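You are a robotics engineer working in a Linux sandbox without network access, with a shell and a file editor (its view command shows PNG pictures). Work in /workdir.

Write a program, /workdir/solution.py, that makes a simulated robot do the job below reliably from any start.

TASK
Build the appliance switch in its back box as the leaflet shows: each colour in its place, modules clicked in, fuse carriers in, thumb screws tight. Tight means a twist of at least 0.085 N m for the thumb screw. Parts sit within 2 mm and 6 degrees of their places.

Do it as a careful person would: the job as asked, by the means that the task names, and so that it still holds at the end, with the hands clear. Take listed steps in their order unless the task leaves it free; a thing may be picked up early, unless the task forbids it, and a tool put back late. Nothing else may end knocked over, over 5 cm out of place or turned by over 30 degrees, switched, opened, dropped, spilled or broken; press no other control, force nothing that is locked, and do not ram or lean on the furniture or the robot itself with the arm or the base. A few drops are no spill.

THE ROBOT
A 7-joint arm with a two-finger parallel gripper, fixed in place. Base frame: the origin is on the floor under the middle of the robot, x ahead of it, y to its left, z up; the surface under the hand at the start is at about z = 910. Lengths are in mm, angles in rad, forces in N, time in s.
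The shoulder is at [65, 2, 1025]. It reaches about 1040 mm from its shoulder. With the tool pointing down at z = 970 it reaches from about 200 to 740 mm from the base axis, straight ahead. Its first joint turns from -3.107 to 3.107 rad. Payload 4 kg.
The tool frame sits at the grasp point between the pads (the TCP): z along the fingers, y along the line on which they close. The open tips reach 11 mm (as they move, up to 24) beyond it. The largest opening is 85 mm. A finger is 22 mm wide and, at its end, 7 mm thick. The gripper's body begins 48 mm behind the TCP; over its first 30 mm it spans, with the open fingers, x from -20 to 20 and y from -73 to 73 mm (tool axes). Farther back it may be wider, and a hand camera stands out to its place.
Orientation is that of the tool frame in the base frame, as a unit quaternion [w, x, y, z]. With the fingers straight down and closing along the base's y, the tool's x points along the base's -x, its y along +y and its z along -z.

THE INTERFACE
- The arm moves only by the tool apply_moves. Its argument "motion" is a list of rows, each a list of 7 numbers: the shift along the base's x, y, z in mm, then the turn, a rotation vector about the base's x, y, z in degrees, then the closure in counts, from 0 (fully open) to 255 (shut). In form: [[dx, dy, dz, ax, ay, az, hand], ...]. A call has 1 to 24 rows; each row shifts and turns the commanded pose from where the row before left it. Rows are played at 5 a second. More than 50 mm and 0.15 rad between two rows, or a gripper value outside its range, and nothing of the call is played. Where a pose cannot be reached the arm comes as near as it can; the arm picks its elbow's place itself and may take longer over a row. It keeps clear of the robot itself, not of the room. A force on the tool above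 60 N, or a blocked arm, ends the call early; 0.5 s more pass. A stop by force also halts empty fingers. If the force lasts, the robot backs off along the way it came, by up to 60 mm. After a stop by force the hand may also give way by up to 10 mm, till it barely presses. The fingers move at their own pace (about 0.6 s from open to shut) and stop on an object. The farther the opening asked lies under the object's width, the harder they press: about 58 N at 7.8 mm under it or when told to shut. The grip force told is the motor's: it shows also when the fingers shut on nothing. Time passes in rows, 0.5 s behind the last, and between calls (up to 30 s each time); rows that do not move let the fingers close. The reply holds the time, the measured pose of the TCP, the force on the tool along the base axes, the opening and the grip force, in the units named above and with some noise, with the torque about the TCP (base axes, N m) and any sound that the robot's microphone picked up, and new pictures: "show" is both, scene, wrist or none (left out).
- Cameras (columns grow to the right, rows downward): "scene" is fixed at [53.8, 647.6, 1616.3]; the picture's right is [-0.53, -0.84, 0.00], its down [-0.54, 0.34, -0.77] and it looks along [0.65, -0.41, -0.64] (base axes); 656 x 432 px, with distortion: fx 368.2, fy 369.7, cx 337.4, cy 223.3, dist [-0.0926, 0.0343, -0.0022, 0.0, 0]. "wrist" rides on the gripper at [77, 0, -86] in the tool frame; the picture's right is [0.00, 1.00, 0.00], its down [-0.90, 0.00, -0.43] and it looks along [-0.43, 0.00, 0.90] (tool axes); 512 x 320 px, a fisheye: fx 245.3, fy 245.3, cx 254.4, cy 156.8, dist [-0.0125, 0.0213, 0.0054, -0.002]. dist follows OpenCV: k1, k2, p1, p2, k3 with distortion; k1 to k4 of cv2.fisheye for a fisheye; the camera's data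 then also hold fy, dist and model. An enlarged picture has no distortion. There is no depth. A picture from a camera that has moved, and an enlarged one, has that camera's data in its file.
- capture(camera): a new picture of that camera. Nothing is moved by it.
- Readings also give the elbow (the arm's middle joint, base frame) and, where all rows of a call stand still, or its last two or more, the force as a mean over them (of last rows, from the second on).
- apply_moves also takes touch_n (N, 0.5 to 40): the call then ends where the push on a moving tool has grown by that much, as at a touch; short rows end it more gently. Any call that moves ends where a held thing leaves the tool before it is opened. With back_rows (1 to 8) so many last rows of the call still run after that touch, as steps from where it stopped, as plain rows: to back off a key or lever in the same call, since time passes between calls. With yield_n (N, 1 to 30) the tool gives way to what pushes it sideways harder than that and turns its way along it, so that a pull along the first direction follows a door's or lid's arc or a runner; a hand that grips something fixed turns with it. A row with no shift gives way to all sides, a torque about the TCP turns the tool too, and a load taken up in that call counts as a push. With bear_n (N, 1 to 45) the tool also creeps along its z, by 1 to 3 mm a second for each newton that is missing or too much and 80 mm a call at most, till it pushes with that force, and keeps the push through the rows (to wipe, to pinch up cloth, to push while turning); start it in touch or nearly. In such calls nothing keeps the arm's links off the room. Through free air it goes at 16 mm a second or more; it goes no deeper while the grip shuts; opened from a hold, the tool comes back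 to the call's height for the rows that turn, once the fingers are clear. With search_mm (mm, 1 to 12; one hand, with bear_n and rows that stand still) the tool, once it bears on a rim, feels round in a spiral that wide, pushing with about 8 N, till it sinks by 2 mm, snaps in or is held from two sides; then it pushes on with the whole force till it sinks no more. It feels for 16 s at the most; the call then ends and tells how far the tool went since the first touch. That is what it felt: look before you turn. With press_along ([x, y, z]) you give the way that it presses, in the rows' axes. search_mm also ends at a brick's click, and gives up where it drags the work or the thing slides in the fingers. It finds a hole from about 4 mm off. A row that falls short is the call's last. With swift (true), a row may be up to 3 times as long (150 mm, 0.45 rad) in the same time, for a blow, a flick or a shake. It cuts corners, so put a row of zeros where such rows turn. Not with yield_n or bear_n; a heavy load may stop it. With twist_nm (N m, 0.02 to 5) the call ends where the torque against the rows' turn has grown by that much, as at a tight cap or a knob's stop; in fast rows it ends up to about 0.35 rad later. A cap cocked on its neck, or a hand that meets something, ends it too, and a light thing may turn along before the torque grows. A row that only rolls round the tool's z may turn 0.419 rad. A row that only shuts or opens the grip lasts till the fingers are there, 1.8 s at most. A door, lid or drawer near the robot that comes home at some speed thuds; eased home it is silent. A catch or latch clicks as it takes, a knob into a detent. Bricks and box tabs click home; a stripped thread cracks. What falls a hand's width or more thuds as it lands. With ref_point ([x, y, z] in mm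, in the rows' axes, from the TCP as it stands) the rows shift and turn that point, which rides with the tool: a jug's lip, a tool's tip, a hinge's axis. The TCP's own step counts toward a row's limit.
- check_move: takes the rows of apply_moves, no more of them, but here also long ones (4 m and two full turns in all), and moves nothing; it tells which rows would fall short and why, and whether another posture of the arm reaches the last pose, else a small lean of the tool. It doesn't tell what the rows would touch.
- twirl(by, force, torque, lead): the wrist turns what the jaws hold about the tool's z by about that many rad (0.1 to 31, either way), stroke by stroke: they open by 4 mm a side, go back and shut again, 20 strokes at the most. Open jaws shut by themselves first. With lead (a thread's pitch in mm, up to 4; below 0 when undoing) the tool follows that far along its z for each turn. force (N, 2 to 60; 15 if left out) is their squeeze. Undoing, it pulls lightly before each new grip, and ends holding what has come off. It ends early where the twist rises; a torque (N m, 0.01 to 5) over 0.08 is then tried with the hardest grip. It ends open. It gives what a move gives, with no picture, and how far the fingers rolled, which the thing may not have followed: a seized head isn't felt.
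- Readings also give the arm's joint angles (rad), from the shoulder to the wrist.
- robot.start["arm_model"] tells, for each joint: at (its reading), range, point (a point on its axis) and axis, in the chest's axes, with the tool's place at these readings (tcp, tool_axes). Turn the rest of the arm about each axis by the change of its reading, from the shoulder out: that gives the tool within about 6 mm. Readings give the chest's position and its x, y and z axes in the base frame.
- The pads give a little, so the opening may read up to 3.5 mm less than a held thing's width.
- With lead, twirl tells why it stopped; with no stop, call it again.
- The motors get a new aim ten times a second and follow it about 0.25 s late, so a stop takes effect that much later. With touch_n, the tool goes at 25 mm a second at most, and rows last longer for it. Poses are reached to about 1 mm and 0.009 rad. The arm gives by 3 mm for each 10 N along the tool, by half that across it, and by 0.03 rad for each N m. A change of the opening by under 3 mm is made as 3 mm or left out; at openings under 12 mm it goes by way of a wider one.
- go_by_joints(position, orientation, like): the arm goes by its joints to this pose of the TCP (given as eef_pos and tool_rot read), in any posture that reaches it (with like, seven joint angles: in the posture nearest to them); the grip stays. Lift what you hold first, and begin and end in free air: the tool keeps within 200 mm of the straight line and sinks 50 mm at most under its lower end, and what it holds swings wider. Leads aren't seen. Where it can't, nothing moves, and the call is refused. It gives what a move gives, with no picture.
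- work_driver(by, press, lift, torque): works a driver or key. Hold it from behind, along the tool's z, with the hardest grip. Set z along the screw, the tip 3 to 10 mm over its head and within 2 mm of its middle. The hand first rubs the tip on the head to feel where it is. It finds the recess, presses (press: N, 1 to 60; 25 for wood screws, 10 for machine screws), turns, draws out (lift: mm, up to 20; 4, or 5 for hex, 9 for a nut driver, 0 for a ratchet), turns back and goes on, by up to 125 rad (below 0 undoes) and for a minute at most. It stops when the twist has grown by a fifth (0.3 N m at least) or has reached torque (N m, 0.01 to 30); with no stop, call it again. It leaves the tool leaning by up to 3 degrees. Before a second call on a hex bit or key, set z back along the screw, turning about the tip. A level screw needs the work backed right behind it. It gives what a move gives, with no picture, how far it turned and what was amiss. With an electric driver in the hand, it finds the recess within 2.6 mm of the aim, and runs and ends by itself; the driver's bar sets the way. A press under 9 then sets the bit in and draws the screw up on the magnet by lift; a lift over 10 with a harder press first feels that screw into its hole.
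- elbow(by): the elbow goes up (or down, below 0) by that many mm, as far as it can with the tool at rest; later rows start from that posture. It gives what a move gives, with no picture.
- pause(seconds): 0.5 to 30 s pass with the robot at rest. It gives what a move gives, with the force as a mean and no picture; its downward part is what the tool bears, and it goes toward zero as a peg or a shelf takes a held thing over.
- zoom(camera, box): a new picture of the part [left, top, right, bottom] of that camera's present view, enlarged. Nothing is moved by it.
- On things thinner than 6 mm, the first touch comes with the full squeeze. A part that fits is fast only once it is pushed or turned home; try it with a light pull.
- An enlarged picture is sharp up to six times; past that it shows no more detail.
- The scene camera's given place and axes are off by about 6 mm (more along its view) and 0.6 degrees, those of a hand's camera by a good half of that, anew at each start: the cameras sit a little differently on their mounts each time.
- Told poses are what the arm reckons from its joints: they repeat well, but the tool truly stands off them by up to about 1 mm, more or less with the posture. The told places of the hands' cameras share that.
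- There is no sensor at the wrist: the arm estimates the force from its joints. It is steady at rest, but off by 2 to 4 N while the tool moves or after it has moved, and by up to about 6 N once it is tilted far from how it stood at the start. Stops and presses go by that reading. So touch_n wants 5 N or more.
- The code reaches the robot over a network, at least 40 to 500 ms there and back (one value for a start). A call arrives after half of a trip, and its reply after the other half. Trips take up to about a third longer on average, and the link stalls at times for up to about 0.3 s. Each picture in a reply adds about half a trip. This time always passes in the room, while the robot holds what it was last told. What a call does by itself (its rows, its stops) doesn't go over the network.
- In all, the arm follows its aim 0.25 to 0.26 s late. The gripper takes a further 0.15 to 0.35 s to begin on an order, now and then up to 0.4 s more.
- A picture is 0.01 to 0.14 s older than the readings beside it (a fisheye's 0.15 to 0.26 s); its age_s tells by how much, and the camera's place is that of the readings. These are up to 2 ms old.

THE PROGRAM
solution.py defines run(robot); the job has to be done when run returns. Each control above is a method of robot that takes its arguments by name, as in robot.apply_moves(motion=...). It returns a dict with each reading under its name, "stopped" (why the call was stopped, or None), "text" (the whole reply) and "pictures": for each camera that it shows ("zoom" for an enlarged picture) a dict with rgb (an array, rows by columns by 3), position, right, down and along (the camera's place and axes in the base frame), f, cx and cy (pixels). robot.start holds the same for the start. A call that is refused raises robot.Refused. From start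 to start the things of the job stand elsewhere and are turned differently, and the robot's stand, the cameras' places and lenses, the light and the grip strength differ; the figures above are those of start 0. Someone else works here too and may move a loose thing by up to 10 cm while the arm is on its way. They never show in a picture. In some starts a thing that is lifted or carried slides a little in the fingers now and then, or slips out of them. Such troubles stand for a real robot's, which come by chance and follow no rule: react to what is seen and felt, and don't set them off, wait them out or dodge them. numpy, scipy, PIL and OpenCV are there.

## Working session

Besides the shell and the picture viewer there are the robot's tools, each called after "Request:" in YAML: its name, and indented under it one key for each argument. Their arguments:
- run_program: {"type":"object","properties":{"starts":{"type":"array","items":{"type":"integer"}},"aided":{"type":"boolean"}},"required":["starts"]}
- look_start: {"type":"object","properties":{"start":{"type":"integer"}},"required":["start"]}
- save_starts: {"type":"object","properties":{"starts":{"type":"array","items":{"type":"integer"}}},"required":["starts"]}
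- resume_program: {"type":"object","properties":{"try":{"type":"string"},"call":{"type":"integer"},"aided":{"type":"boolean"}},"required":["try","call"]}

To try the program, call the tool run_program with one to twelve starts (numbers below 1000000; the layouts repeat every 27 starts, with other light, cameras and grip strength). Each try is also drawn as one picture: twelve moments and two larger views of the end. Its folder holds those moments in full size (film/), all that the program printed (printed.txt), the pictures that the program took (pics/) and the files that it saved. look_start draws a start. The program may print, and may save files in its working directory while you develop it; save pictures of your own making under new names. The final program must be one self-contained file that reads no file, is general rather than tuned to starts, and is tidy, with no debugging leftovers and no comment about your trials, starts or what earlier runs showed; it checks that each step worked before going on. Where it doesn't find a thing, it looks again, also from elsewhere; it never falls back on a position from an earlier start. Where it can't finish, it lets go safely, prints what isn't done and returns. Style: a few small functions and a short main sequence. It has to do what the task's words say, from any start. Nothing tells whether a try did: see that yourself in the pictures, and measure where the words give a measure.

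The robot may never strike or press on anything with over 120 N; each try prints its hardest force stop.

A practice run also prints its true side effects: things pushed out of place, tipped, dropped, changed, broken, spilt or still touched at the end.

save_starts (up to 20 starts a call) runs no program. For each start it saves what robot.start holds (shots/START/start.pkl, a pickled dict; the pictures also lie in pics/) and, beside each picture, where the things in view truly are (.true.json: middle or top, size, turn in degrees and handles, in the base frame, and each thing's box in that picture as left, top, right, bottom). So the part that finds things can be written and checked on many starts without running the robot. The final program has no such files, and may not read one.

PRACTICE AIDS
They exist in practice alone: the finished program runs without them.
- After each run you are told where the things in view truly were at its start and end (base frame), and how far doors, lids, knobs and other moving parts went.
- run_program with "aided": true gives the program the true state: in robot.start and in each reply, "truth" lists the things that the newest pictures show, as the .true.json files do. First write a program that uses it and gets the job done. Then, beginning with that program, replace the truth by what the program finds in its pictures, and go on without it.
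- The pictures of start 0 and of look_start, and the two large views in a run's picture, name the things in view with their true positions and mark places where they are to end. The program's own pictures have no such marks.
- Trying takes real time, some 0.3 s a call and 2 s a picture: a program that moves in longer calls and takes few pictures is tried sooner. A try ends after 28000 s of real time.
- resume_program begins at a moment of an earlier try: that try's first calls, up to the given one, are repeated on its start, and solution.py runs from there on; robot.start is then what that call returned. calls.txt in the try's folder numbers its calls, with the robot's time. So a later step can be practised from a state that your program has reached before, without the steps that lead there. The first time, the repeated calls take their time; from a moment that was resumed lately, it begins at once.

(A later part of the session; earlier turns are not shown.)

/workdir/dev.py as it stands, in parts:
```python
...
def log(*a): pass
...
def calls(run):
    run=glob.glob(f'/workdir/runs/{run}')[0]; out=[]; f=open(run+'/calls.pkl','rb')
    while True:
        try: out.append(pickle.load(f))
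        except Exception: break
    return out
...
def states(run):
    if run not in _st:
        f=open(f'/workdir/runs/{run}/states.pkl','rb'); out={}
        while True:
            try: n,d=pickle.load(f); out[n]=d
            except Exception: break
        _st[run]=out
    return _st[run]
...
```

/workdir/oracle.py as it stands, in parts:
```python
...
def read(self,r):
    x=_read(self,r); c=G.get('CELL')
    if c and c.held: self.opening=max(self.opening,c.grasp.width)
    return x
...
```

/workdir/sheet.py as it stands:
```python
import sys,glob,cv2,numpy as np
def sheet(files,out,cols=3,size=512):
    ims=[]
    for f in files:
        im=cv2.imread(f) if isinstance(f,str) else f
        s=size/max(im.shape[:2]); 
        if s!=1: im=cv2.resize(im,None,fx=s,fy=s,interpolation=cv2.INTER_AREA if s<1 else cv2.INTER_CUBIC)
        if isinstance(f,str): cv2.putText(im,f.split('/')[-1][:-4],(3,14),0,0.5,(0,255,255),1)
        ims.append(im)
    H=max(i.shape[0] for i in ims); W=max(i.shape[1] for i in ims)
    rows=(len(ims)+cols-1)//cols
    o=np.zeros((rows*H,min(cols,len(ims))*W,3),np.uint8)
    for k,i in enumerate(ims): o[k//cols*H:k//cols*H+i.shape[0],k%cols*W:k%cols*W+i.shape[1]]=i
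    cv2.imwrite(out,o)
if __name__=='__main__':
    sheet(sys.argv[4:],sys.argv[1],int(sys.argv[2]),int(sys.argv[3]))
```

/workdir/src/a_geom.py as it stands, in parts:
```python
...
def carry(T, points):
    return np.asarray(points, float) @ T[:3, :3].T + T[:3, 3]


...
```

Request:
run_program:
  starts: [27,28,29,30,31,32,33,34,35,36,37,38]
  aided: true

```text
start 27: the program ran to its end; ended at 1867 s after 781 calls; force stops 0; side effects: none; picture: runs/021_start27/film.png
truly, at the start (base frame, mm): grid frame middle [455.0, -44.0, 914.0], turned 7.0 degrees; grid frame middle [606.0, 0.0, 914.0], turned -119.0 degrees; fuse carrier middle [507.0, 324.0, 922.0], turned -101.0 degrees; fuse carrier middle [562.0, 427.0, 922.0], turned -71.0 degrees; fuse carrier middle [498.0, 414.0, 922.0], turned 50.0 degrees; fuse carrier middle [604.0, 470.0, 922.0], turned 12.0 degrees; face plate middle [443.0, -185.0, 936.0], turned -90.0 degrees; red switch module middle [395.0, 443.0, 923.0], turned -43.0 degrees; fuse module middle [360.0, 71.0, 923.0], turned -37.0 degrees; blue switch module middle [596.0, 355.0, 923.0], turned 116.0 degrees; fuse module middle [564.0, 233.0, 923.0], turned -36.0 degrees; green switch module middle [464.0, 480.0, 923.0], turned 85.0 degrees; fuse module middle [588.0, 121.0, 923.0], turned -173.0 degrees; yellow switch module middle [407.0, 345.0, 923.0], turned -31.0 degrees; fuse module middle [442.0, 240.0, 923.0], turned 148.0 degrees; thumb screw middle [490.0, -75.0, 917.0], turned -83.0 degrees
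truly, at the end (base frame, mm): grid frame middle [447.0, 100.0, 956.0], turned -90.0 degrees; grid frame middle [509.0, 100.0, 956.0], turned -90.0 degrees; fuse carrier middle [528.0, 469.0, 922.0], turned 164.0 degrees; fuse carrier middle [585.0, 439.0, 922.0], turned -66.0 degrees; fuse carrier middle [498.0, 414.0, 922.0], turned 50.0 degrees; fuse carrier middle [604.0, 470.0, 922.0], turned 12.0 degrees; face plate middle [443.0, -185.0, 936.0], turned -90.0 degrees; red switch module middle [509.0, 142.0, 958.0], turned -90.0 degrees; fuse module middle [360.0, 71.0, 923.0], turned -37.0 degrees; blue switch module middle [510.0, 86.0, 958.0], turned -90.0 degrees; fuse module middle [564.0, 233.0, 923.0], turned -36.0 degrees; green switch module middle [447.0, 134.0, 973.0], turned -93.0 degrees; fuse module middle [588.0, 121.0, 923.0], turned -174.0 degrees; yellow switch module middle [407.0, 345.0, 923.0], turned -31.0 degrees; fuse module middle [442.0, 240.0, 923.0], turned 148.0 degrees; thumb screw middle [491.0, -75.0, 917.0], turned -83.0 degrees
Stopped, as no green switch was found. Not fitted: green switch, yellow switch, fuse module, fuse module, fuse module, fuse module, face plate, thumb screw, thumb screw, fuse carrier, fuse carrier, fuse carrier, fuse carrier

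start 28: the program ran to its end; ended at 1275 s after 644 calls; force stops 0; side effects: grid switch yellow on the floor; picture: runs/021_start28/film.png
truly, at the start (base frame, mm): grid frame middle [547.0, -57.0, 914.0], turned 24.0 degrees; grid frame middle [701.0, -36.0, 914.0], turned 176.0 degrees; fuse carrier middle [716.0, 416.0, 922.0], turned 138.0 degrees; fuse carrier middle [690.0, 30.0, 922.0], turned -150.0 degrees; fuse carrier middle [479.0, 241.0, 922.0], turned -145.0 degrees; fuse carrier middle [757.0, 244.0, 922.0], turned -50.0 degrees; face plate middle [543.0, -185.0, 936.0], turned -90.0 degrees; red switch module middle [686.0, 208.0, 923.0], turned 85.0 degrees; fuse module middle [591.0, 215.0, 923.0], turned -97.0 degrees; blue switch module middle [589.0, 382.0, 923.0], turned -78.0 degrees; fuse module middle [695.0, 136.0, 923.0], turned 149.0 degrees; green switch module middle [622.0, 286.0, 923.0], turned 176.0 degrees; fuse module middle [728.0, 358.0, 923.0], turned 52.0 degrees; yellow switch module middle [497.0, 491.0, 923.0], turned 91.0 degrees; fuse module middle [627.0, 458.0, 923.0], turned 93.0 degrees; thumb screw middle [699.0, -257.0, 917.0], turned -141.0 degrees
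truly, at the end (base frame, mm): grid frame middle [547.0, 100.0, 956.0], turned 90.0 degrees; grid frame middle [610.0, 100.0, 956.0], turned -90.0 degrees; fuse carrier middle [716.0, 416.0, 922.0], turned 138.0 degrees; fuse carrier middle [681.0, 71.0, 922.0], turned -157.0 degrees; fuse carrier middle [479.0, 241.0, 922.0], turned -145.0 degrees; fuse carrier middle [767.0, 220.0, 916.0], turned -90.0 degrees; face plate middle [543.0, -185.0, 936.0], turned -90.0 degrees; red switch module middle [610.0, 142.0, 958.0], turned -90.0 degrees; fuse module middle [592.0, 230.0, 923.0], turned -95.0 degrees; blue switch module middle [610.0, 86.0, 958.0], turned -90.0 degrees; fuse module middle [695.0, 136.0, 923.0], turned 149.0 degrees; green switch module middle [548.0, 142.0, 958.0], turned -90.0 degrees; fuse module middle [728.0, 358.0, 923.0], turned 52.0 degrees; fuse module middle [628.0, 459.0, 923.0], turned 94.0 degrees; thumb screw middle [699.0, -257.0, 917.0], turned -141.0 degrees; thumb screw middle [456.0, 29.0, 917.0], turned -80.0 degrees
Stopped, as no yellow switch was found. Not fitted: yellow switch, fuse module, fuse module, fuse module, fuse module, face plate, thumb screw, thumb screw, fuse carrier, fuse carrier, fuse carrier, fuse carrier

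start 29: the program ran to its end; ended at 1420 s after 640 calls; force stops 0; side effects: none; picture: runs/021_start29/film.png
truly, at the start (base frame, mm): grid frame middle [500.0, 11.0, 914.0], turned 4.0 degrees; grid frame middle [673.0, -40.0, 914.0], turned 16.0 degrees; fuse carrier middle [412.0, 157.0, 922.0], turned 147.0 degrees; fuse carrier middle [406.0, 357.0, 922.0], turned -146.0 degrees; fuse carrier middle [448.0, 462.0, 922.0], turned 90.0 degrees; fuse carrier middle [640.0, 129.0, 922.0], turned -110.0 degrees; face plate middle [493.0, -135.0, 936.0], turned -90.0 degrees; red switch module middle [602.0, 509.0, 923.0], turned -80.0 degrees; fuse module middle [669.0, 336.0, 923.0], turned 106.0 degrees; blue switch module middle [424.0, 258.0, 923.0], turned 44.0 degrees; fuse module middle [645.0, 242.0, 923.0], turned -121.0 degrees; green switch module middle [511.0, 491.0, 923.0], turned 60.0 degrees; fuse module middle [517.0, 415.0, 923.0], turned -75.0 degrees; yellow switch module middle [521.0, 323.0, 923.0], turned -152.0 degrees; fuse module middle [596.0, 325.0, 923.0], turned 15.0 degrees; thumb screw middle [397.0, -105.0, 917.0], turned 95.0 degrees
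truly, at the end (base frame, mm): grid frame middle [559.0, 150.0, 956.0], turned -90.0 degrees; grid frame middle [497.0, 151.0, 956.0], turned 90.0 degrees; fuse carrier middle [412.0, 157.0, 922.0], turned 147.0 degrees; fuse carrier middle [406.0, 357.0, 922.0], turned -146.0 degrees; fuse carrier middle [448.0, 462.0, 922.0], turned 90.0 degrees; fuse carrier middle [640.0, 129.0, 922.0], turned -110.0 degrees; face plate middle [493.0, -135.0, 936.0], turned -90.0 degrees; red switch module middle [561.0, 128.0, 972.0], turned 121.0 degrees; fuse module middle [669.0, 336.0, 923.0], turned 106.0 degrees; blue switch module middle [424.0, 258.0, 923.0], turned 44.0 degrees; fuse module middle [645.0, 242.0, 923.0], turned -121.0 degrees; green switch module middle [511.0, 491.0, 923.0], turned 60.0 degrees; fuse module middle [517.0, 415.0, 923.0], turned -75.0 degrees; yellow switch module middle [521.0, 323.0, 923.0], turned -152.0 degrees; fuse module middle [596.0, 325.0, 923.0], turned 15.0 degrees; thumb screw middle [397.0, -105.0, 917.0], turned 95.0 degrees
Stopped, as no red switch was found. Not fitted: red switch, blue switch, green switch, yellow switch, fuse module, fuse module, fuse module, fuse module, face plate, thumb screw, thumb screw, fuse carrier, fuse carrier, fuse carrier, fuse carrier

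start 30: the program ran to its end; ended at 1054 s after 492 calls; force stops 0; side effects: none; picture: runs/021_start30/film.png
truly, at the start (base frame, mm): grid frame middle [381.0, -683.0, 914.0], turned -80.0 degrees; grid frame middle [240.0, -394.0, 914.0], turned -22.0 degrees; fuse carrier middle [403.0, -420.0, 922.0], turned -23.0 degrees; fuse carrier middle [603.0, -272.0, 922.0], turned -7.0 degrees; fuse carrier middle [470.0, -131.0, 922.0], turned -22.0 degrees; fuse carrier middle [521.0, -115.0, 922.0], turned -137.0 degrees; face plate middle [147.0, -479.0, 936.0], turned -135.0 degrees; red switch module middle [539.0, -317.0, 923.0], turned -160.0 degrees; fuse module middle [605.0, -99.0, 923.0], turned -127.0 degrees; blue switch module middle [477.0, -446.0, 923.0], turned 69.0 degrees; fuse module middle [654.0, -152.0, 923.0], turned 136.0 degrees; green switch module middle [498.0, -32.0, 923.0], turned -34.0 degrees; fuse module middle [759.0, -170.0, 923.0], turned -103.0 degrees; yellow switch module middle [407.0, -162.0, 923.0], turned 178.0 degrees; fuse module middle [583.0, 10.0, 923.0], turned 63.0 degrees; thumb screw middle [333.0, -450.0, 917.0], turned 103.0 degrees
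truly, at the end (base frame, mm): grid frame middle [351.0, -280.0, 956.0], turned -135.0 degrees; grid frame middle [395.0, -325.0, 956.0], turned -135.0 degrees; fuse carrier middle [403.0, -420.0, 922.0], turned -23.0 degrees; fuse carrier middle [603.0, -272.0, 922.0], turned -7.0 degrees; fuse carrier middle [470.0, -131.0, 922.0], turned -22.0 degrees; fuse carrier middle [521.0, -115.0, 922.0], turned -137.0 degrees; face plate middle [147.0, -479.0, 936.0], turned -135.0 degrees; red switch module middle [422.0, -294.0, 973.0], turned -134.0 degrees; fuse module middle [605.0, -99.0, 923.0], turned -127.0 degrees; blue switch module middle [477.0, -446.0, 923.0], turned 69.0 degrees; fuse module middle [654.0, -152.0, 923.0], turned 136.0 degrees; green switch module middle [498.0, -32.0, 923.0], turned -34.0 degrees; fuse module middle [759.0, -170.0, 923.0], turned -103.0 degrees; yellow switch module middle [407.0, -162.0, 923.0], turned 178.0 degrees; fuse module middle [583.0, 10.0, 923.0], turned 63.0 degrees; thumb screw middle [333.0, -450.0, 917.0], turned 103.0 degrees
Stopped, as no red switch was found. Not fitted: red switch, blue switch, green switch, yellow switch, fuse module, fuse module, fuse module, fuse module, face plate, thumb screw, thumb screw, fuse carrier, fuse carrier, fuse carrier, fuse carrier

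start 31: the program ran to its end; ended at 1502 s after 688 calls; force stops 0; side effects: none; picture: runs/021_start31/film.png
truly, at the start (base frame, mm): grid frame middle [464.0, 19.0, 914.0], turned 8.0 degrees; grid frame middle [623.0, 15.0, 914.0], turned 12.0 degrees; fuse carrier middle [557.0, 444.0, 922.0], turned -43.0 degrees; fuse carrier middle [679.0, 317.0, 922.0], turned 159.0 degrees; fuse carrier middle [615.0, 423.0, 922.0], turned -136.0 degrees; fuse carrier middle [769.0, 480.0, 922.0], turned -10.0 degrees; face plate middle [493.0, -135.0, 936.0], turned -90.0 degrees; red switch module middle [420.0, 387.0, 923.0], turned 156.0 degrees; fuse module middle [643.0, 160.0, 923.0], turned -132.0 degrees; blue switch module middle [567.0, 501.0, 923.0], turned 63.0 degrees; fuse module middle [657.0, 235.0, 923.0], turned 75.0 degrees; green switch module middle [606.0, 303.0, 923.0], turned -128.0 degrees; fuse module middle [414.0, 316.0, 923.0], turned 58.0 degrees; yellow switch module middle [513.0, 315.0, 923.0], turned 21.0 degrees; fuse module middle [673.0, 389.0, 923.0], turned 62.0 degrees; thumb screw middle [651.0, -126.0, 917.0], turned -34.0 degrees
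truly, at the end (base frame, mm): fuse carrier middle [557.0, 444.0, 922.0], turned -43.0 degrees; fuse carrier middle [679.0, 317.0, 922.0], turned 159.0 degrees; fuse carrier middle [615.0, 423.0, 922.0], turned -136.0 degrees; fuse carrier middle [769.0, 480.0, 922.0], turned -10.0 degrees; face plate middle [529.0, 150.0, 964.0], turned -90.0 degrees; red switch module middle [560.0, 192.0, 958.0], turned -91.0 degrees; fuse module middle [560.0, 164.0, 956.0], turned -90.0 degrees; blue switch module middle [560.0, 136.0, 958.0], turned -91.0 degrees; fuse module middle [560.0, 108.0, 956.0], turned -90.0 degrees; green switch module middle [498.0, 192.0, 958.0], turned -90.0 degrees; fuse module middle [498.0, 164.0, 956.0], turned -90.0 degrees; yellow switch module middle [498.0, 136.0, 958.0], turned -91.0 degrees; fuse module middle [498.0, 108.0, 956.0], turned -90.0 degrees; thumb screw middle [528.0, 210.0, 970.0], turned 116.0 degrees; thumb screw middle [527.0, 102.0, 975.0], turned 140.0 degrees; top right new kitchen units drawer middle [625.0, 46.0, 778.0], slid to 0.0 (shut 0.0, open 475.0)
truly, parts that move: top right new kitchen units drawer slides from 0 (shut) to 475 (open) mm: 0 at the start, 0 to 0 on the way, 0 at the end
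Stopped, as no thumb screw was found. Not fitted: thumb screw, fuse carrier, fuse carrier, fuse carrier, fuse carrier

start 32: the program ran to its end; ended at 1180 s after 582 calls; force stops 0; side effects: none; picture: runs/021_start32/film.png
truly, at the start (base frame, mm): grid frame middle [629.0, -133.0, 914.0], turned -10.0 degrees; grid frame middle [802.0, -222.0, 914.0], turned 173.0 degrees; fuse carrier middle [748.0, 139.0, 922.0], turned -45.0 degrees; fuse carrier middle [470.0, 301.0, 922.0], turned 106.0 degrees; fuse carrier middle [483.0, 342.0, 922.0], turned 51.0 degrees; fuse carrier middle [550.0, 133.0, 922.0], turned -25.0 degrees; face plate middle [543.0, -285.0, 936.0], turned -90.0 degrees; red switch module middle [456.0, -123.0, 923.0], turned 8.0 degrees; fuse module middle [716.0, -26.0, 923.0], turned 43.0 degrees; blue switch module middle [657.0, 131.0, 923.0], turned 12.0 degrees; fuse module middle [565.0, 349.0, 923.0], turned -122.0 degrees; green switch module middle [727.0, 291.0, 923.0], turned 88.0 degrees; fuse module middle [818.0, 320.0, 923.0], turned 138.0 degrees; yellow switch module middle [634.0, 328.0, 923.0], turned -27.0 degrees; fuse module middle [638.0, 210.0, 923.0], turned 112.0 degrees; thumb screw middle [732.0, -90.0, 917.0], turned 21.0 degrees
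truly, at the end (base frame, mm): grid frame middle [609.0, 0.0, 956.0], turned -90.0 degrees; grid frame middle [547.0, 0.0, 956.0], turned 90.0 degrees; fuse carrier middle [748.0, 139.0, 922.0], turned -45.0 degrees; fuse carrier middle [470.0, 301.0, 922.0], turned 106.0 degrees; fuse carrier middle [483.0, 342.0, 922.0], turned 51.0 degrees; fuse carrier middle [550.0, 133.0, 922.0], turned -25.0 degrees; face plate middle [579.0, -147.0, 925.0], turned -89.0 degrees; red switch module middle [610.0, 42.0, 958.0], turned -91.0 degrees; fuse module middle [610.0, 14.0, 956.0], turned -90.0 degrees; blue switch module middle [610.0, -14.0, 958.0], turned -90.0 degrees; fuse module middle [548.0, 14.0, 956.0], turned -90.0 degrees; green switch module middle [547.0, 42.0, 958.0], turned -90.0 degrees; fuse module middle [548.0, -42.0, 956.0], turned -90.0 degrees; yellow switch module middle [547.0, -14.0, 958.0], turned -90.0 degrees; fuse module middle [609.0, -42.0, 956.0], turned -90.0 degrees; thumb screw middle [732.0, -90.0, 917.0], turned 21.0 degrees
Stopped, as something lies over the face plate. Not fitted: face plate, thumb screw, thumb screw, fuse carrier, fuse carrier, fuse carrier, fuse carrier

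start 33: the program ran to its end; ended at 1024 s after 504 calls; force stops 0; side effects: none; picture: runs/021_start33/film.png
truly, at the start (base frame, mm): grid frame middle [516.0, -239.0, 914.0], turned 29.0 degrees; grid frame middle [729.0, -160.0, 914.0], turned -104.0 degrees; fuse carrier middle [461.0, -122.0, 922.0], turned -5.0 degrees; fuse carrier middle [523.0, 69.0, 922.0], turned 151.0 degrees; fuse carrier middle [519.0, 120.0, 922.0], turned 11.0 degrees; fuse carrier middle [784.0, 222.0, 922.0], turned -19.0 degrees; face plate middle [543.0, -335.0, 936.0], turned -90.0 degrees; red switch module middle [662.0, 298.0, 923.0], turned 93.0 degrees; fuse module middle [456.0, -26.0, 923.0], turned -59.0 degrees; blue switch module middle [664.0, 199.0, 923.0], turned -19.0 degrees; fuse module middle [644.0, 122.0, 923.0], turned 48.0 degrees; green switch module middle [554.0, 301.0, 923.0], turned -18.0 degrees; fuse module middle [728.0, -44.0, 923.0], turned 62.0 degrees; yellow switch module middle [731.0, 64.0, 923.0], turned -102.0 degrees; fuse module middle [552.0, 197.0, 923.0], turned -90.0 degrees; thumb screw middle [720.0, -292.0, 917.0], turned -35.0 degrees
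truly, at the end (base frame, mm): grid frame middle [516.0, -239.0, 914.0], turned 29.0 degrees; grid frame middle [609.0, -50.0, 956.0], turned -90.0 degrees; fuse carrier middle [461.0, -122.0, 922.0], turned -5.0 degrees; fuse carrier middle [523.0, 69.0, 922.0], turned 151.0 degrees; fuse carrier middle [519.0, 120.0, 922.0], turned 11.0 degrees; fuse carrier middle [784.0, 222.0, 922.0], turned -19.0 degrees; face plate middle [543.0, -335.0, 936.0], turned -90.0 degrees; red switch module middle [662.0, 298.0, 923.0], turned 93.0 degrees; fuse module middle [456.0, -26.0, 923.0], turned -59.0 degrees; blue switch module middle [664.0, 199.0, 923.0], turned -19.0 degrees; fuse module middle [644.0, 122.0, 923.0], turned 48.0 degrees; green switch module middle [554.0, 301.0, 923.0], turned -18.0 degrees; fuse module middle [728.0, -44.0, 923.0], turned 62.0 degrees; yellow switch module middle [731.0, 64.0, 923.0], turned -102.0 degrees; fuse module middle [552.0, 197.0, 923.0], turned -90.0 degrees; thumb screw middle [720.0, -292.0, 917.0], turned -35.0 degrees
Stopped, as no grid frame was found. Not fitted: grid frame, red switch, blue switch, green switch, yellow switch, fuse module, fuse module, fuse module, fuse module, face plate, thumb screw, thumb screw, fuse carrier, fuse carrier, fuse carrier, fuse carrier

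start 34: the program ran to its end; ended at 1080 s after 494 calls; force stops 0; side effects: grid switch yellow on the floor; picture: runs/021_start34/film.png
truly, at the start (base frame, mm): grid frame middle [439.0, 76.0, 914.0], turned 12.0 degrees; grid frame middle [612.0, -38.0, 914.0], turned 87.0 degrees; fuse carrier middle [385.0, 406.0, 922.0], turned 152.0 degrees; fuse carrier middle [409.0, 549.0, 922.0], turned -59.0 degrees; fuse carrier middle [274.0, 287.0, 922.0], turned 45.0 degrees; fuse carrier middle [465.0, 446.0, 922.0], turned -50.0 degrees; face plate middle [343.0, -35.0, 936.0], turned -90.0 degrees; red switch module middle [286.0, 611.0, 923.0], turned -9.0 degrees; fuse module middle [523.0, 175.0, 923.0], turned 83.0 degrees; blue switch module middle [320.0, 380.0, 923.0], turned -109.0 degrees; fuse module middle [404.0, 610.0, 923.0], turned -155.0 degrees; green switch module middle [325.0, 489.0, 923.0], turned -116.0 degrees; fuse module middle [528.0, 466.0, 923.0], turned -43.0 degrees; yellow switch module middle [508.0, 251.0, 923.0], turned 130.0 degrees; fuse module middle [536.0, 539.0, 923.0], turned 115.0 degrees; thumb screw middle [630.0, 50.0, 917.0], turned -84.0 degrees
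truly, at the end (base frame, mm): grid frame middle [410.0, 250.0, 956.0], turned 90.0 degrees; grid frame middle [346.0, 250.0, 956.0], turned 90.0 degrees; fuse carrier middle [385.0, 406.0, 922.0], turned 152.0 degrees; fuse carrier middle [409.0, 549.0, 922.0], turned -59.0 degrees; fuse carrier middle [274.0, 287.0, 922.0], turned 45.0 degrees; fuse carrier middle [465.0, 446.0, 922.0], turned -50.0 degrees; face plate middle [343.0, -35.0, 936.0], turned -90.0 degrees; red switch module middle [410.0, 292.0, 958.0], turned -90.0 degrees; fuse module middle [523.0, 175.0, 923.0], turned 83.0 degrees; blue switch module middle [410.0, 236.0, 958.0], turned -90.0 degrees; fuse module middle [404.0, 610.0, 923.0], turned -155.0 degrees; green switch module middle [347.0, 292.0, 958.0], turned -90.0 degrees; fuse module middle [528.0, 466.0, 923.0], turned -43.0 degrees; fuse module middle [536.0, 539.0, 923.0], turned 115.0 degrees; thumb screw middle [630.0, 50.0, 917.0], turned -84.0 degrees; thumb screw middle [260.0, 226.0, 917.0], turned 11.0 degrees
Stopped, as no yellow switch was found. Not fitted: yellow switch, fuse module, fuse module, fuse module, fuse module, face plate, thumb screw, thumb screw, fuse carrier, fuse carrier, fuse carrier, fuse carrier

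start 35: the program ran to its end; ended at 2266 s after 980 calls; force stops 0; side effects: none; picture: runs/021_start35/film.png
truly, at the start (base frame, mm): grid frame middle [541.0, -165.0, 914.0], turned -22.0 degrees; grid frame middle [713.0, -136.0, 914.0], turned -8.0 degrees; fuse carrier middle [753.0, -55.0, 922.0], turned 9.0 degrees; fuse carrier middle [505.0, 309.0, 922.0], turned -2.0 degrees; fuse carrier middle [682.0, 191.0, 922.0], turned -72.0 degrees; fuse carrier middle [605.0, 154.0, 922.0], turned 101.0 degrees; face plate middle [543.0, -285.0, 936.0], turned -90.0 degrees; red switch module middle [740.0, 30.0, 923.0], turned 106.0 degrees; fuse module middle [770.0, 284.0, 923.0], turned 163.0 degrees; blue switch module middle [562.0, 216.0, 923.0], turned 48.0 degrees; fuse module middle [622.0, 316.0, 923.0], turned 154.0 degrees; green switch module middle [636.0, 246.0, 923.0], turned 164.0 degrees; fuse module middle [479.0, 381.0, 923.0], turned -122.0 degrees; yellow switch module middle [478.0, 206.0, 923.0], turned 40.0 degrees; fuse module middle [557.0, 362.0, 923.0], turned 101.0 degrees; thumb screw middle [660.0, -132.0, 922.0], turned 74.0 degrees
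truly, at the end (base frame, mm): fuse carrier middle [610.0, -42.0, 974.0], turned 90.0 degrees; fuse carrier middle [548.0, -42.0, 974.0], turned -90.0 degrees; fuse carrier middle [548.0, 14.0, 974.0], turned 91.0 degrees; fuse carrier middle [610.0, 14.0, 974.0], turned -90.0 degrees; face plate middle [578.0, 0.0, 964.0], turned -90.0 degrees; red switch module middle [609.0, 42.0, 958.0], turned -90.0 degrees; fuse module middle [610.0, -42.0, 956.0], turned -90.0 degrees; blue switch module middle [610.0, -14.0, 958.0], turned -90.0 degrees; fuse module middle [610.0, 14.0, 956.0], turned -90.0 degrees; green switch module middle [548.0, 42.0, 958.0], turned -90.0 degrees; fuse module middle [548.0, -42.0, 956.0], turned -90.0 degrees; yellow switch module middle [548.0, -14.0, 958.0], turned -90.0 degrees; fuse module middle [548.0, 14.0, 956.0], turned -90.0 degrees; thumb screw middle [578.0, 61.0, 970.0], turned -147.0 degrees; thumb screw middle [578.0, -60.0, 970.0], turned -142.0 degrees; leaflet middle [914.0, -39.0, 1043.0], turned -85.0 degrees

start 36: the program ran to its end; ended at 478 s after 221 calls; force stops 0; side effects: none; picture: runs/021_start36/film.png
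truly, at the start (base frame, mm): grid frame middle [668.0, -149.0, 914.0], turned 6.0 degrees; grid frame middle [781.0, -288.0, 914.0], turned 76.0 degrees; fuse carrier middle [605.0, 281.0, 922.0], turned 72.0 degrees; fuse carrier middle [494.0, 113.0, 922.0], turned -72.0 degrees; fuse carrier middle [615.0, 107.0, 922.0], turned -94.0 degrees; fuse carrier middle [560.0, 298.0, 922.0], turned -110.0 degrees; face plate middle [543.0, -285.0, 936.0], turned -90.0 degrees; red switch module middle [651.0, 336.0, 923.0], turned 34.0 degrees; fuse module middle [672.0, 162.0, 923.0], turned -68.0 degrees; blue switch module middle [758.0, 320.0, 923.0], turned -119.0 degrees; fuse module middle [560.0, 170.0, 923.0], turned -3.0 degrees; green switch module middle [748.0, 227.0, 923.0], turned -137.0 degrees; fuse module middle [484.0, 189.0, 923.0], turned -81.0 degrees; yellow switch module middle [753.0, 72.0, 923.0], turned 15.0 degrees; fuse module middle [491.0, 289.0, 923.0], turned -114.0 degrees; thumb screw middle [489.0, -159.0, 917.0], turned 162.0 degrees
truly, at the end (base frame, mm): grid frame middle [610.0, -1.0, 956.0], turned 90.0 degrees; grid frame middle [547.0, 0.0, 956.0], turned 90.0 degrees; fuse carrier middle [605.0, 281.0, 922.0], turned 72.0 degrees; fuse carrier middle [494.0, 113.0, 922.0], turned -72.0 degrees; fuse carrier middle [615.0, 107.0, 922.0], turned -94.0 degrees; fuse carrier middle [560.0, 298.0, 922.0], turned -110.0 degrees; face plate middle [543.0, -285.0, 936.0], turned -90.0 degrees; red switch module middle [610.0, 42.0, 958.0], turned -89.0 degrees; fuse module middle [672.0, 162.0, 923.0], turned -68.0 degrees; blue switch module middle [758.0, 320.0, 923.0], turned -119.0 degrees; fuse module middle [560.0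, 170.0, 923.0], turned -3.0 degrees; green switch module middle [748.0, 227.0, 923.0], turned -137.0 degrees; fuse module middle [484.0, 189.0, 923.0], turned -81.0 degrees; yellow switch module middle [753.0, 72.0, 923.0], turned 15.0 degrees; fuse module middle [491.0, 289.0, 923.0], turned -114.0 degrees; thumb screw middle [706.0, -59.0, 917.0], turned -54.0 degrees
Stopped, as no blue switch was found. Not fitted: blue switch, green switch, yellow switch, fuse module, fuse module, fuse module, fuse module, face plate, thumb screw, thumb screw, fuse carrier, fuse carrier, fuse carrier, fuse carrier

start 37: the program ran to its end; ended at 902 s after 458 calls; force stops 0; side effects: grid switch blue on the floor; picture: runs/021_start37/film.png
truly, at the start (base frame, mm): grid frame middle [764.0, 341.0, 914.0], turned 140.0 degrees; grid frame middle [550.0, 283.0, 914.0], turned 36.0 degrees; fuse carrier middle [161.0, 650.0, 922.0], turned -126.0 degrees; fuse carrier middle [286.0, 580.0, 922.0], turned -91.0 degrees; fuse carrier middle [119.0, 481.0, 922.0], turned -125.0 degrees; fuse carrier middle [254.0, 469.0, 922.0], turned 67.0 degrees; face plate middle [550.0, 76.0, 936.0], turned -45.0 degrees; red switch module middle [260.0, 366.0, 923.0], turned -61.0 degrees; fuse module middle [256.0, 262.0, 923.0], turned -127.0 degrees; blue switch module middle [319.0, 189.0, 923.0], turned 170.0 degrees; fuse module middle [69.0, 535.0, 923.0], turned 10.0 degrees; green switch module middle [224.0, 518.0, 923.0], turned 147.0 degrees; fuse module middle [203.0, 614.0, 923.0], turned -170.0 degrees; yellow switch module middle [253.0, 676.0, 923.0], turned -49.0 degrees; fuse module middle [432.0, 474.0, 923.0], turned 127.0 degrees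; thumb screw middle [562.0, 236.0, 917.0], turned -82.0 degrees
truly, at the end (base frame, mm): grid frame middle [352.0, 281.0, 956.0], turned -45.0 degrees; grid frame middle [396.0, 325.0, 956.0], turned -45.0 degrees; fuse carrier middle [161.0, 650.0, 922.0], turned -126.0 degrees; fuse carrier middle [286.0, 580.0, 922.0], turned -91.0 degrees; fuse carrier middle [119.0, 481.0, 922.0], turned -125.0 degrees; fuse carrier middle [254.0, 469.0, 922.0], turned 67.0 degrees; face plate middle [550.0, 76.0, 936.0], turned -45.0 degrees; red switch module middle [366.0, 355.0, 958.0], turned -45.0 degrees; fuse module middle [251.0, 259.0, 923.0], turned -131.0 degrees; fuse module middle [69.0, 535.0, 923.0], turned 10.0 degrees; green switch module middle [224.0, 518.0, 923.0], turned 147.0 degrees; fuse module middle [203.0, 614.0, 923.0], turned -170.0 degrees; yellow switch module middle [253.0, 676.0, 923.0], turned -49.0 degrees; fuse module middle [432.0, 474.0, 923.0], turned 127.0 degrees; thumb screw middle [562.0, 236.0, 917.0], turned -82.0 degrees; thumb screw middle [452.0, 392.0, 917.0], turned 12.0 degrees
Stopped, as no blue switch was found. Not fitted: blue switch, green switch, yellow switch, fuse module, fuse module, fuse module, fuse module, face plate, thumb screw, thumb screw, fuse carrier, fuse carrier, fuse carrier, fuse carrier

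start 38: the program ran to its end; ended at 1430 s after 736 calls; force stops 0; side effects: none; picture: runs/021_start38/film.png
truly, at the start (base frame, mm): grid frame middle [539.0, -139.0, 914.0], turned -4.0 degrees; grid frame middle [733.0, -161.0, 914.0], turned 3.0 degrees; fuse carrier middle [751.0, -31.0, 922.0], turned -52.0 degrees; fuse carrier middle [696.0, 176.0, 922.0], turned 108.0 degrees; fuse carrier middle [734.0, 114.0, 922.0], turned -172.0 degrees; fuse carrier middle [614.0, 122.0, 922.0], turned -125.0 degrees; face plate middle [543.0, -285.0, 936.0], turned -90.0 degrees; red switch module middle [721.0, 278.0, 923.0], turned 117.0 degrees; fuse module middle [533.0, 358.0, 923.0], turned 176.0 degrees; blue switch module middle [508.0, 180.0, 923.0], turned -150.0 degrees; fuse module middle [631.0, 182.0, 923.0], turned -13.0 degrees; green switch module middle [627.0, 292.0, 923.0], turned -6.0 degrees; fuse module middle [462.0, 61.0, 923.0], turned -162.0 degrees; yellow switch module middle [741.0, 355.0, 923.0], turned -97.0 degrees; fuse module middle [538.0, 276.0, 923.0], turned 30.0 degrees; thumb screw middle [696.0, -88.0, 917.0], turned -61.0 degrees
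truly, at the end (base frame, mm): grid frame middle [610.0, 0.0, 956.0], turned 90.0 degrees; grid frame middle [547.0, 0.0, 956.0], turned 90.0 degrees; fuse carrier middle [751.0, -31.0, 922.0], turned -52.0 degrees; fuse carrier middle [696.0, 176.0, 922.0], turned 108.0 degrees; fuse carrier middle [734.0, 114.0, 922.0], turned -172.0 degrees; fuse carrier middle [614.0, 122.0, 922.0], turned -125.0 degrees; face plate middle [543.0, -285.0, 936.0], turned -90.0 degrees; red switch module middle [610.0, 42.0, 958.0], turned -90.0 degrees; fuse module middle [533.0, 358.0, 923.0], turned 176.0 degrees; blue switch module middle [184.0, -33.0, 66.0], turned -82.0 degrees; fuse module middle [631.0, 182.0, 923.0], turned -13.0 degrees; green switch module middle [627.0, 292.0, 923.0], turned -6.0 degrees; fuse module middle [462.0, 61.0, 923.0], turned -162.0 degrees; yellow switch module middle [741.0, 355.0, 923.0], turned -97.0 degrees; fuse module middle [538.0, 276.0, 923.0], turned 30.0 degrees; thumb screw middle [563.0, 137.0, 917.0], turned 60.0 degrees
Stopped, as no blue switch was found. Not fitted: blue switch, green switch, yellow switch, fuse module, fuse module, fuse module, fuse module, face plate, thumb screw, thumb screw, fuse carrier, fuse carrier, fuse carrier, fuse carrier
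```

```bash
cd /workdir; for s in 27 28 29 30 31 32 33 34 35 36 37 38; do echo "== $s"; grep -E "PLAN|INJECT|TROUBLE|DONE|fallen" runs/021_start$s/log.txt | sed -E 's/ up \[.*\| /|/; s/TROUBLE the move was stopped: /T /; s/TROUBLE/T/; s/\] DONE/ D/' | awk '{k=$0; sub(/^\[[0-9]+ [0-9]+s\]/,"",k); if (k!=p) printf "%s; ", substr($0,1,110); p=k}' | sed -E 's/ [0-9]+s\]?/]/g' | cut -c1-1500; echo; done
```

```text
== 27
[0] PLAN {0, 1, 2, 3, 4, 5, 6, 7, 8, 9}; [56] T stopped in row 4: the held thing left the tool; the commanded pose is now the measured one ; [97] INJECT 0 grid frame [ 0.04 31.   83.58]; [99] T the held thing left the tool ; [106]   fallen grid frame [-2.5 32.  50.1]|grid f err [ 0.1 -0.5  0.5]; [124] T the grid frame is not home ; [131]   fallen grid frame [-3.7 30.7 49.4]|grid f err [ 0.7 -0.2 -0.3]; [155] D 0; [161] INJECT 1 grid frame [ 65.21 -27.    83.37]; [163] T the held thing left the tool ; [170]   fallen grid frame [43.8 -8.1 53.3]|grid f err [16.8 22.4 -0.3]; [184] T the grid frame could not be gripped ; [247]   fallen grid frame [ 89.2 -41.5  53.2]|grid f err [-16.7 -21.9  -0.4]; [254] T the grid frame could not be gripped ; [260] T the grid frame is not where it was ; [269] T something lies over the grid frame ; [317] D 1; [323] INJECT 2 red switch [-22.93  40.13 107.76]; [325] T the held thing left the tool ; [333]   fallen red switch [-47.3  31.5  58.9]|red sw err [-0.3 -0.6 -0.8]; [339]   fallen thumb screw [-33.4  56.6  33.5]|thumb  err [ 43.7 208.4  26.8]; [367] D 2; [385] INJECT 3 blue switch [-81.08 -15.81 144.59]; [387] T the held thing left the tool ; [442] D 3; [460] INJECT 4 green switch [-50.52 -32.42  87.79]; [462] T the held thing left the tool ; [511] T no green switch was found ; 

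== 28
[0] PLAN {0, 1, 2, 3, 4, 5, 6, 7, 8, 9}; [67] INJECT 0 grid frame [ 0.38 31.32 73.1 ]; [69] T the held thing left the tool ; [76]   fallen grid frame [130.2  93.   14.1]|grid f err [ 0.2 -0.4  0.3]; [100] D 0; [106] INJECT 1 grid frame [  0.37 -31.23  83.26]; [108] T the held thing left the tool ; [115]   fallen grid frame [  0.9 -29.9  50. ]|grid f err [ 0.1 -0.3  0.3]; [132] D 1; [150] INJECT 2 red switch [-84.75  11.58  95.28]; [152] T the held thing left the tool ; [201] D 2; [228] INJECT 3 blue switch [-83.42   5.67 110.59]; [230] T the held thing left the tool ; [261] T stopped in row 5: the held thing left the tool; the commanded pose is now the measured one ; [277] T stopped in row 13: the held thing left the tool; the commanded pose is now the measured one ; [304] D 3; [332] INJECT 4 green switch [-60.89 -26.97  96.08]; [334] T the held thing left the tool ; [342]   fallen green switch [-59.4 -26.6  69.5]|green  err [ 0.3 -0.  -0.3]; [359] D 4; [376] INJECT 5 yellow switch [-79.33 -10.33 110.88]; [378] T the held thing left the tool ; [416] T no yellow switch was found ; 

== 29
[0] PLAN {0, 1, 2, 3, 4, 5, 6, 7, 8, 9}; [69] INJECT 0 grid frame [50.43  9.52 83.5 ]; [71] T the held thing left the tool ; [78]   fallen grid frame [30.8 24.4 53.5]|grid f err [13.5 25.1 -0.4]; [88] T the grid frame is not where it was ; [96]   fallen grid frame [30.7 24.4 53.3]|grid f err [13.5 25.1 -0.5]; [111] T the grid frame could not be gripped ; [139] D 0; [145] INJECT 1 grid frame [  2.45 -32.77  80.6 ]; [147] T the held thing left the tool ; [154]   fallen grid frame [ -0.3 -30.9  45.2]|grid f err [ 0.2 -0.8 -0.6]; [164] D 1; [192] INJECT 2 red switch [ 38.89  20.   110.51]; [194] T the held thing left the tool ; [256] T no red switch was found ; 

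== 30
[0] PLAN {0, 1, 2, 3, 4, 5, 6, 7, 8, 9}; [71] INJECT 0 grid frame [ 30.54 -42.07  78.14]; [73] T the held thing left the tool ; [81]   fallen grid frame [ 23.9 -32.5  44.7]|grid f err [0.6 0.8 1.5]; [99] D 0; [117] INJECT 1 grid frame [63.1  28.64 83.09]; [119] T the held thing left the tool ; [126]   fallen grid frame [62.7 28.2 52.8]|grid f err [0.9 0.5 0.7]; [152] D 1; [180] INJECT 2 red switch [-42.01  31.05  89.25]; [182] T the held thing left the tool ; [223] T no red switch was found ; 

== 31
[0] PLAN {16, 10, 11, 12, 13, 14, 15}; [62] D 0; [80] D 1; [109] D 2; [138] D 3; [177] D 4; [207] D 5; [246] D 6; [275] D 7; [305] D 8; [337] D 9; [343] INJECT 10 face plate [ -0.04  -0.01 102.28]; [345] T the held thing left the tool ; [352]   fallen face plate [-0.6  0.9 53.3]|face p err [0.  0.6 0.2]; [357] D 10; [363] INJECT 11 thumb screw [ 36.26 -19.99  91.99]; [365] T the held thing left the tool ; [372]   fallen thumb screw [47.2 -0.6 64. ]|thumb  err [-124.   228.8   57.9]; [372] T there is no way to take the thumb screw ; [420] D 11; [420] T there is no way to take the thumb screw ; [457] T no thumb screw was found ; 

== 32
[0] PLAN {16, 10, 11, 12, 13, 14, 15}; [76] D 0; [105] D 1; [134] D 2; [174] D 3; [202] D 4; [230] D 5; [259] D 6; [288] D 7; [326] D 8; [365] D 9; [371] INJECT 10 face plate [ 40.71  -4.77 103.09]; [373] T the held thing left the tool ; [380]   fallen face plate [146.4   1.7  14.2]|face p err [-0.5  0.9 -0.4]; [382] T something lies over the face plate ; 

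== 33
[0] PLAN {0, 1, 2, 3, 4, 5, 6, 7, 8, 9}; [74] INJECT 0 grid frame [ 0.46 30.88 73.09]; [76] T the held thing left the tool ; [83]   fallen grid frame [-0.1 31.1 45.3]|grid f err [0.6 0.4 0.2]; [143] D 0; [143] T no grid frame was found ; 

== 34
[0] PLAN {16, 10, 11, 12, 13, 14, 15}; [82] D 0; [99] D 1; [128] D 2; [157] D 3; [191] D 4; [212] T stopped in row 12: the held thing left the tool; the commanded pose is now the measured one ; [258] T no yellow switch was found ; [440] T it is out of sight ; [466] T no yellow switch was found ; 

== 35
[0] PLAN {16, 10, 11, 12, 13, 14, 15}; [84] D 0; [100] D 1; [139] D 2; [168] D 3; [185] T stopped in row 5: the held thing left the tool; the commanded pose is now the measured one ; [222] D 4; [263] D 5; [305] D 6; [347] D 7; [376] D 8; [393] T stopped in row 15: the held thing left the tool; the commanded pose is now the measured one ; [430] T stopped in row 5: the held thing left the tool; the commanded pose is now the measured one ; [476] D 9; [482] INJECT 10 face plate [  0.04  -0.06 102.58]; [484] T the held thing left the tool ; [491]   fallen face plate [ 0.7  1.6 53.4]|face p err [ 0.4 -0.2 -0.2]; [496] D 10; [514] INJECT 11 thumb screw [-73.15  -3.88  93.5 ]; [516] T the held thing left the tool ; [568] D 11; [574] INJECT 12 thumb screw [-30.47 -19.69 119.04]; [576] T the held thing left the tool ; [583]   fallen thumb screw [-11.9 -32.2  71.8]|thumb  err [-32.4 -49.6  12.2]; [585] T the thumb screw is not where it was ; [592]   fallen thumb screw [-14.6 -32.2  74.4]|thumb  err [-32.4 -46.9  14.9]; [594] T the thumb screw is not where it was ; [601]   fallen thumb screw [-14.6 -31.8  75. ]|thumb  err [-31.9 -46.8  15.5]; [603] T the thumb screw is not where it was ; [610]   fallen thumb screw [-11.  -31.7  73.2]|thumb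  err [-31.8 -50.5  13.7]; [612] T the thumb screw is not where it was ; [619]   fallen thumb screw [-11.  -32.1  73. ]|thumb  err [-32.2 -50.5  13.5]; [621] T the thumb screw is not where it was ; [628]   fallen thumb screw [-14.5 -31.   76.3]|thumb  e

== 36
[0] PLAN {0, 1, 2, 3, 4, 5, 6, 7, 8, 9}; [64] INJECT 0 grid frame [13.65 36.3  83.35]; [66] T the held thing left the tool ; [74]   fallen grid frame [15.4 32.  40.9]|grid f err [-0.3  0.8 -0.1]; [90] D 0; [96] INJECT 1 grid frame [  0.59 -31.15  73.09]; [98] T the held thing left the tool ; [105]   fallen grid frame [  0.9 -30.4  50. ]|grid f err [0.3 0.2 0. ]; [115] T the grid frame is not home ; [122]   fallen grid frame [  0.4 -29.6  49.9]|grid f err [ 0.   0.8 -0.1]; [133] D 1; [162] INJECT 2 red switch [-84.27  22.31  86.01]; [164] T the held thing left the tool ; [211] D 2; [211] T no blue switch was found ; 

== 37
[0] PLAN {0, 1, 2, 3, 4, 5, 6, 7, 8, 9}; [59] INJECT 0 grid frame [28.2  47.18 82.87]; [61] T the held thing left the tool ; [69]   fallen grid frame [17.5 24.5 43.5]|grid f err [-0.1 -0.5 -0.4]; [95] D 0; [101] INJECT 1 grid frame [-42.07  25.63  86.54]; [103] T the held thing left the tool ; [110]   fallen grid frame [-38.9   8.4  53.7]|grid f err [ 0.7  0.1 -0.2]; [126] D 1; [143] INJECT 2 red switch [-78.21  12.54  96.55]; [145] T the held thing left the tool ; [171] D 2; [177] INJECT 3 blue switch [-70.33 -75.67  93.27]; [179] T the held thing left the tool ; [212] T it is out of sight ; [237] T no blue switch was found ; 

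== 38
[0] PLAN {0, 1, 2, 3, 4, 5, 6, 7, 8, 9}; [58] T the grid frame could not be gripped ; [77] INJECT 0 grid frame [28.73 18.58 83.1 ]; [79] T the held thing left the tool ; [86]   fallen grid frame [20.6 11.3 41.8]|grid f err [-0.   0.4  0.2]; [112] D 0; [120] T stopped in row 3: the held thing left the tool; the commanded pose is now the measured one ; [155] INJECT 1 grid frame [  1.98 -32.86  80.94]; [157] T the held thing left the tool ; [164]   fallen grid frame [  0.2 -31.9  49.3]|grid f err [-0.1 -0.1 -0.3]; [172] D 1; [178] T stopped in row 5: the held thing left the tool; the commanded pose is now the measured one ; [212] INJECT 2 red switch [38.92  2.7  95.01]; [214] T the held thing left the tool ; [243] T no red switch was found ; [388]   fallen red switch [42.2 34.9 58.5]|red sw err [-0.5 -0.3 -1.1]; [415] D 2; [431] INJECT 3 blue switch [ 74.58 -71.49 173.25]; [433] T the held thing left the tool ; [470] T no blue switch was found ; 
```

```bash
cd /workdir && cat > /tmp/drops.py <<'E'
from dev import *
for R in sorted(os.listdir('runs')):
    if R<sys.argv[1] or R.startswith('020'): continue
    C=calls(R); S=states(R)
    if not S: continue
    B=S[max(S)]['bench']; L=open(f'runs/{R}/log.txt').read().split('\n')
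    for i,(n,name,kw,r) in enumerate(C):
        if r.get('stopped') and 'left the tool' in r['stopped']:
            nm=[l for l in L if '] take ' in l and int(l[1:].split()[0])<n][-1].split('] take ')[1].split(' left')[0].rsplit(' ',1)[0]
            nat='row' in r['stopped']; p=carry(inv(B),r['eef_pos'])
            t=[t for t in r.get('truth') or [] if nm in t['name']]
            old=[t['centre'] for t in C[i-2][3].get('truth') or [] if nm in t['name']]
            later=[t for t in C[min(i+2,len(C)-1)][3].get('truth') or [] if nm in t['name'] and t['centre'] not in old]
            print(R[:3],R[9:],n,'NAT' if nat else 'inj',nm,p.round(),'->',[(carry(inv(B),t['centre']).round().tolist(),t['tilt']) for t in later])
E
./rx /tmp/drops.py 017 | grep -v "inj grid\|inj face" | cut -c1-150
```

```text
017 0 54 NAT thumb screw [207. 150.  50.] -> []
017 0 335 NAT fuse module [-175.   87.   63.] -> [([-148.0, 64.0, 18.0], 0)]
017 10 49 NAT grid frame [ 92.  83. 100.] -> [([131.0, 86.0, 3.0], 0)]
018 1 179 NAT blue switch [-281.  -47.   64.] -> [([-260.0, -34.0, 12.0], 84)]
018 1 361 NAT green switch [-243.  -33.   66.] -> [([-222.0, 55.0, 12.0], 84)]
018 2 254 NAT blue switch [-80. -64. 124.] -> [([-145.0, -54.0, 13.0], 84)]
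018 5 73 NAT grid frame [-223.  -65.   90.] -> [([-216.0, -65.0, 4.0], 0)]
018 8 342 NAT green switch [-146.  -21.  125.] -> [([-144.0, -25.0, 20.0], 0)]
019 0 409 NAT thumb screw [292. 142.  72.] -> []
019 1 64 NAT grid frame [136. 124.  66.] -> [([135.0, 125.0, 3.0], 0)]
019 1 507 NAT fuse carrier [117. 104. 124.] -> [([84.0, 117.0, 5.0], 90)]
019 11 180 NAT blue switch [-143.  -26.  139.] -> [([-148.0, -67.0, 20.0], 0)]
019 13 427 NAT thumb screw [-215.   17.  124.] -> [([-334.0, 94.0, 6.0], 90)]
019 13 455 NAT thumb screw [-328.   77.   73.] -> [([-313.0, 45.0, 16.0], 180)]
019 2 521 NAT thumb screw [162.  66. 102.] -> [([191.0, 39.0, 6.0], 90)]
019 5 92 NAT grid frame [  1. -31.  91.] -> [([2.0, -30.0, 54.0], 0)]
019 5 134 NAT red switch [-121.    7.  113.] -> [([-227.0, -23.0, 13.0], 84)]
021 27 56 NAT thumb screw [171. 105.  69.] -> []
021 28 68 NAT grid frame [ 77.  84. 100.] -> [([130.0, 93.0, 14.0], 12)]
021 28 261 NAT blue switch [-276.  -45.  101.] -> [([-345.0, -5.0, 13.0], 84)]
021 28 277 NAT blue switch [-288.  -21.   67.] -> [([-325.0, -19.0, 20.0], 0)]
021 34 212 NAT yellow switch [ -3. -32. 140.] -> [([1088.0, -682.0, -890.0], 0)]
021 35 185 NAT green switch [-230.   -6.   74.] -> [([-239.0, 0.0, 13.0], 84)]
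021 35 393 NAT fuse module [-210.  -34.   67.] -> [([-192.0, 69.0, 20.0], 81)]
021 35 430 NAT fuse module [-160.  -39.   94.] -> [([-155.0, -100.0, 13.0], 84)]
021 37 144 NAT red switch [-134.  -16.  125.] -> [([-150.0, -33.0, 20.0], 0)]
021 38 120 NAT thumb screw [185. 159.  47.] -> [([176.0, 150.0, 9.0], 97)]
021 38 178 NAT red switch [-278.  137.   76.] -> [([-262.0, 150.0, 13.0], 84)]
```

```bash
cd /workdir && f(){ echo "== $1"; awk -F'[][ ]' -v a=$2 -v b=$3 '$2>=a && $2<=b' runs/021_start$1/log.txt | grep -v "\]    \." | grep -v "  seen" | cut -c1-150; }; f 27 460 474; f 29 192 210; f 30 180 195; f 38 212 226; f 33 74 143 | head -30; f 36 162 211 | head -30
```

```text
== 27
[460 1102s] INJECT 4 green switch [-50.52 -32.42  87.79]
[462 1108s] TROUBLE the move was stopped: the held thing left the tool 
[465 1113s] rummage module 0.82 [-35.61 -25.23  28.82]
[469 1122s] rummaged []
== 29
[192 398s] INJECT 2 red switch [ 38.89  20.   110.51]
[194 403s] TROUBLE the move was stopped: the held thing left the tool 
[198 413s] rummage module 0.84 [30.9  32.66 29.25]
[202 421s] rummaged []
[204 428s]   gone thumb screw [ 29.  163.9   7. ] up [0. 1. 0.] m 0.21 s 0.48  | thumb  err [295.  226.    0.2]
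== 30
[180 376s] INJECT 2 red switch [-42.01  31.05  89.25]
[182 381s] TROUBLE the move was stopped: the held thing left the tool 
[185 385s] rummage module 0.91 [-36.04  46.14  29.94]
[189 390s] rummaged []
== 38
[212 415s] INJECT 2 red switch [38.92  2.7  95.01]
[214 421s] TROUBLE the move was stopped: the held thing left the tool 
[217 425s] rummage module 0.88 [45.23 30.77 30.26]
[221 431s] rummaged []
== 33
[74 134s] INJECT 0 grid frame [ 0.46 30.88 73.09]
[76 139s] TROUBLE the move was stopped: the held thing left the tool 
[79 142s] rummage grid frame 0.83 [29.86 14.46 30.3 ]
[83 147s] rummaged [0.81, 0.81, 0.81, 0.81]
[83 147s]   fallen grid frame [-0.1 31.1 45.3] up [-0. -0.  1.] m 0.00 s 0.00  | grid f err [0.6 0.4 0.2]
[105 201s]   new grid frame [189.1 -61.5   4.1] up [-0.  0.  1.] m 0.54 s 0.75  | grid f err [0.4 0.5 1.1]
[105 201s]   inside grid frame [189.1 -61.5   4.1] up [-0.  0.  1.] m 0.54 s 0.75  | grid f err [0.4 0.5 1.1]
[129 237s] rummage grid frame 0.41 [-412.66    2.03    7.22]
[133 246s] rummaged []
[133 246s] rummage grid frame 0.41 [-165.8   122.53    6.6 ]
[137 258s] rummaged [0.17, 0.16, 0.17]
[137 258s] rummage grid frame 0.36 [-233.53    8.67    5.94]
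[141 271s] rummaged [0.19, 0.19, 0.19, 0.18]
[143 281s] stands grid frame [-0.24  0.2   1.22  0.48 -1.6   0.01] 0.67
[143 281s] DONE 0
[143 281s] TROUBLE no grid frame was found 
== 36
[162 363s] INJECT 2 red switch [-84.27  22.31  86.01]
[164 368s] TROUBLE the move was stopped: the held thing left the tool 
[167 373s] rummage module 0.0 [20.85 -2.8  54.87]
[169 376s]   new red switch [-45.7 127.5  12.4] up [1.  0.  0.1] m 0.51 s 0.55 (0.51, 77) | red sw err [-0.9  0.1 -0.6]
[169 376s] plan red switch [(0, 47, 3.4), (52, 47, 1.2), (52, 41, 1.5), (95, 41, 1.8), (95, 1, 1.2), (1, 1, 2.3)] 705
[173 390s] take red switch 42 left 1.1 [-0.28  0.56  0.91 -0.11  0.22  0.06]
[178 403s] put down red switch -0.19 [161.94  78.88  12.94 104.23 -28.   115.15]
[180 406s] plan red switch [(0, 41, 1.5), (119, 41, 1.8), (119, 1, 1.2), (1, 1, 2.3)] 142
[184 414s] take red switch 42 left 0.63 [-0.46  0.32  0.29 -0.1  -0.05  0.11]
[189 427s] put down red switch -0.39 [-380.    -40.     22.     -0.      0.     -0.08]
[191 430s] plan red switch [(0, 1, 1.2), (1, 1, 2.3)] 4
[193 433s] plan red switch [(0, 0, 1.2), (1, 0, 2.3)] 4
[197 440s] take red switch 32 left 1.09 [-0.65 -0.09 -0.87  0.15 -0.03  0.24]
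[202 450s] in hand [-0.27 -0.03  0.24] [-0.08 -0.02  0.01] 0.75
[202 450s] host [ 0.55 -0.26  0.11  0.01  0.03  0.26] 0.81
[204 454s] touch 14.01 [  0.44   0.99 -14.01  -0.23  -0.05  -0.3 ]
[205 456s] bore 7.71
[206 459s] pushed -0.59 [ 0.53  1.5   0.59 -1.29 -0.14 -0.3 ] True
[207 461s] off middle [ 0.15  0.92 -0.48]
[211 467s] stands red switch [ 0.2   0.9   0.99 -0.52  0.99  0.55] 0.72
[211 467s] DONE 2
[211 467s] TROUBLE no blue switch was found 
```

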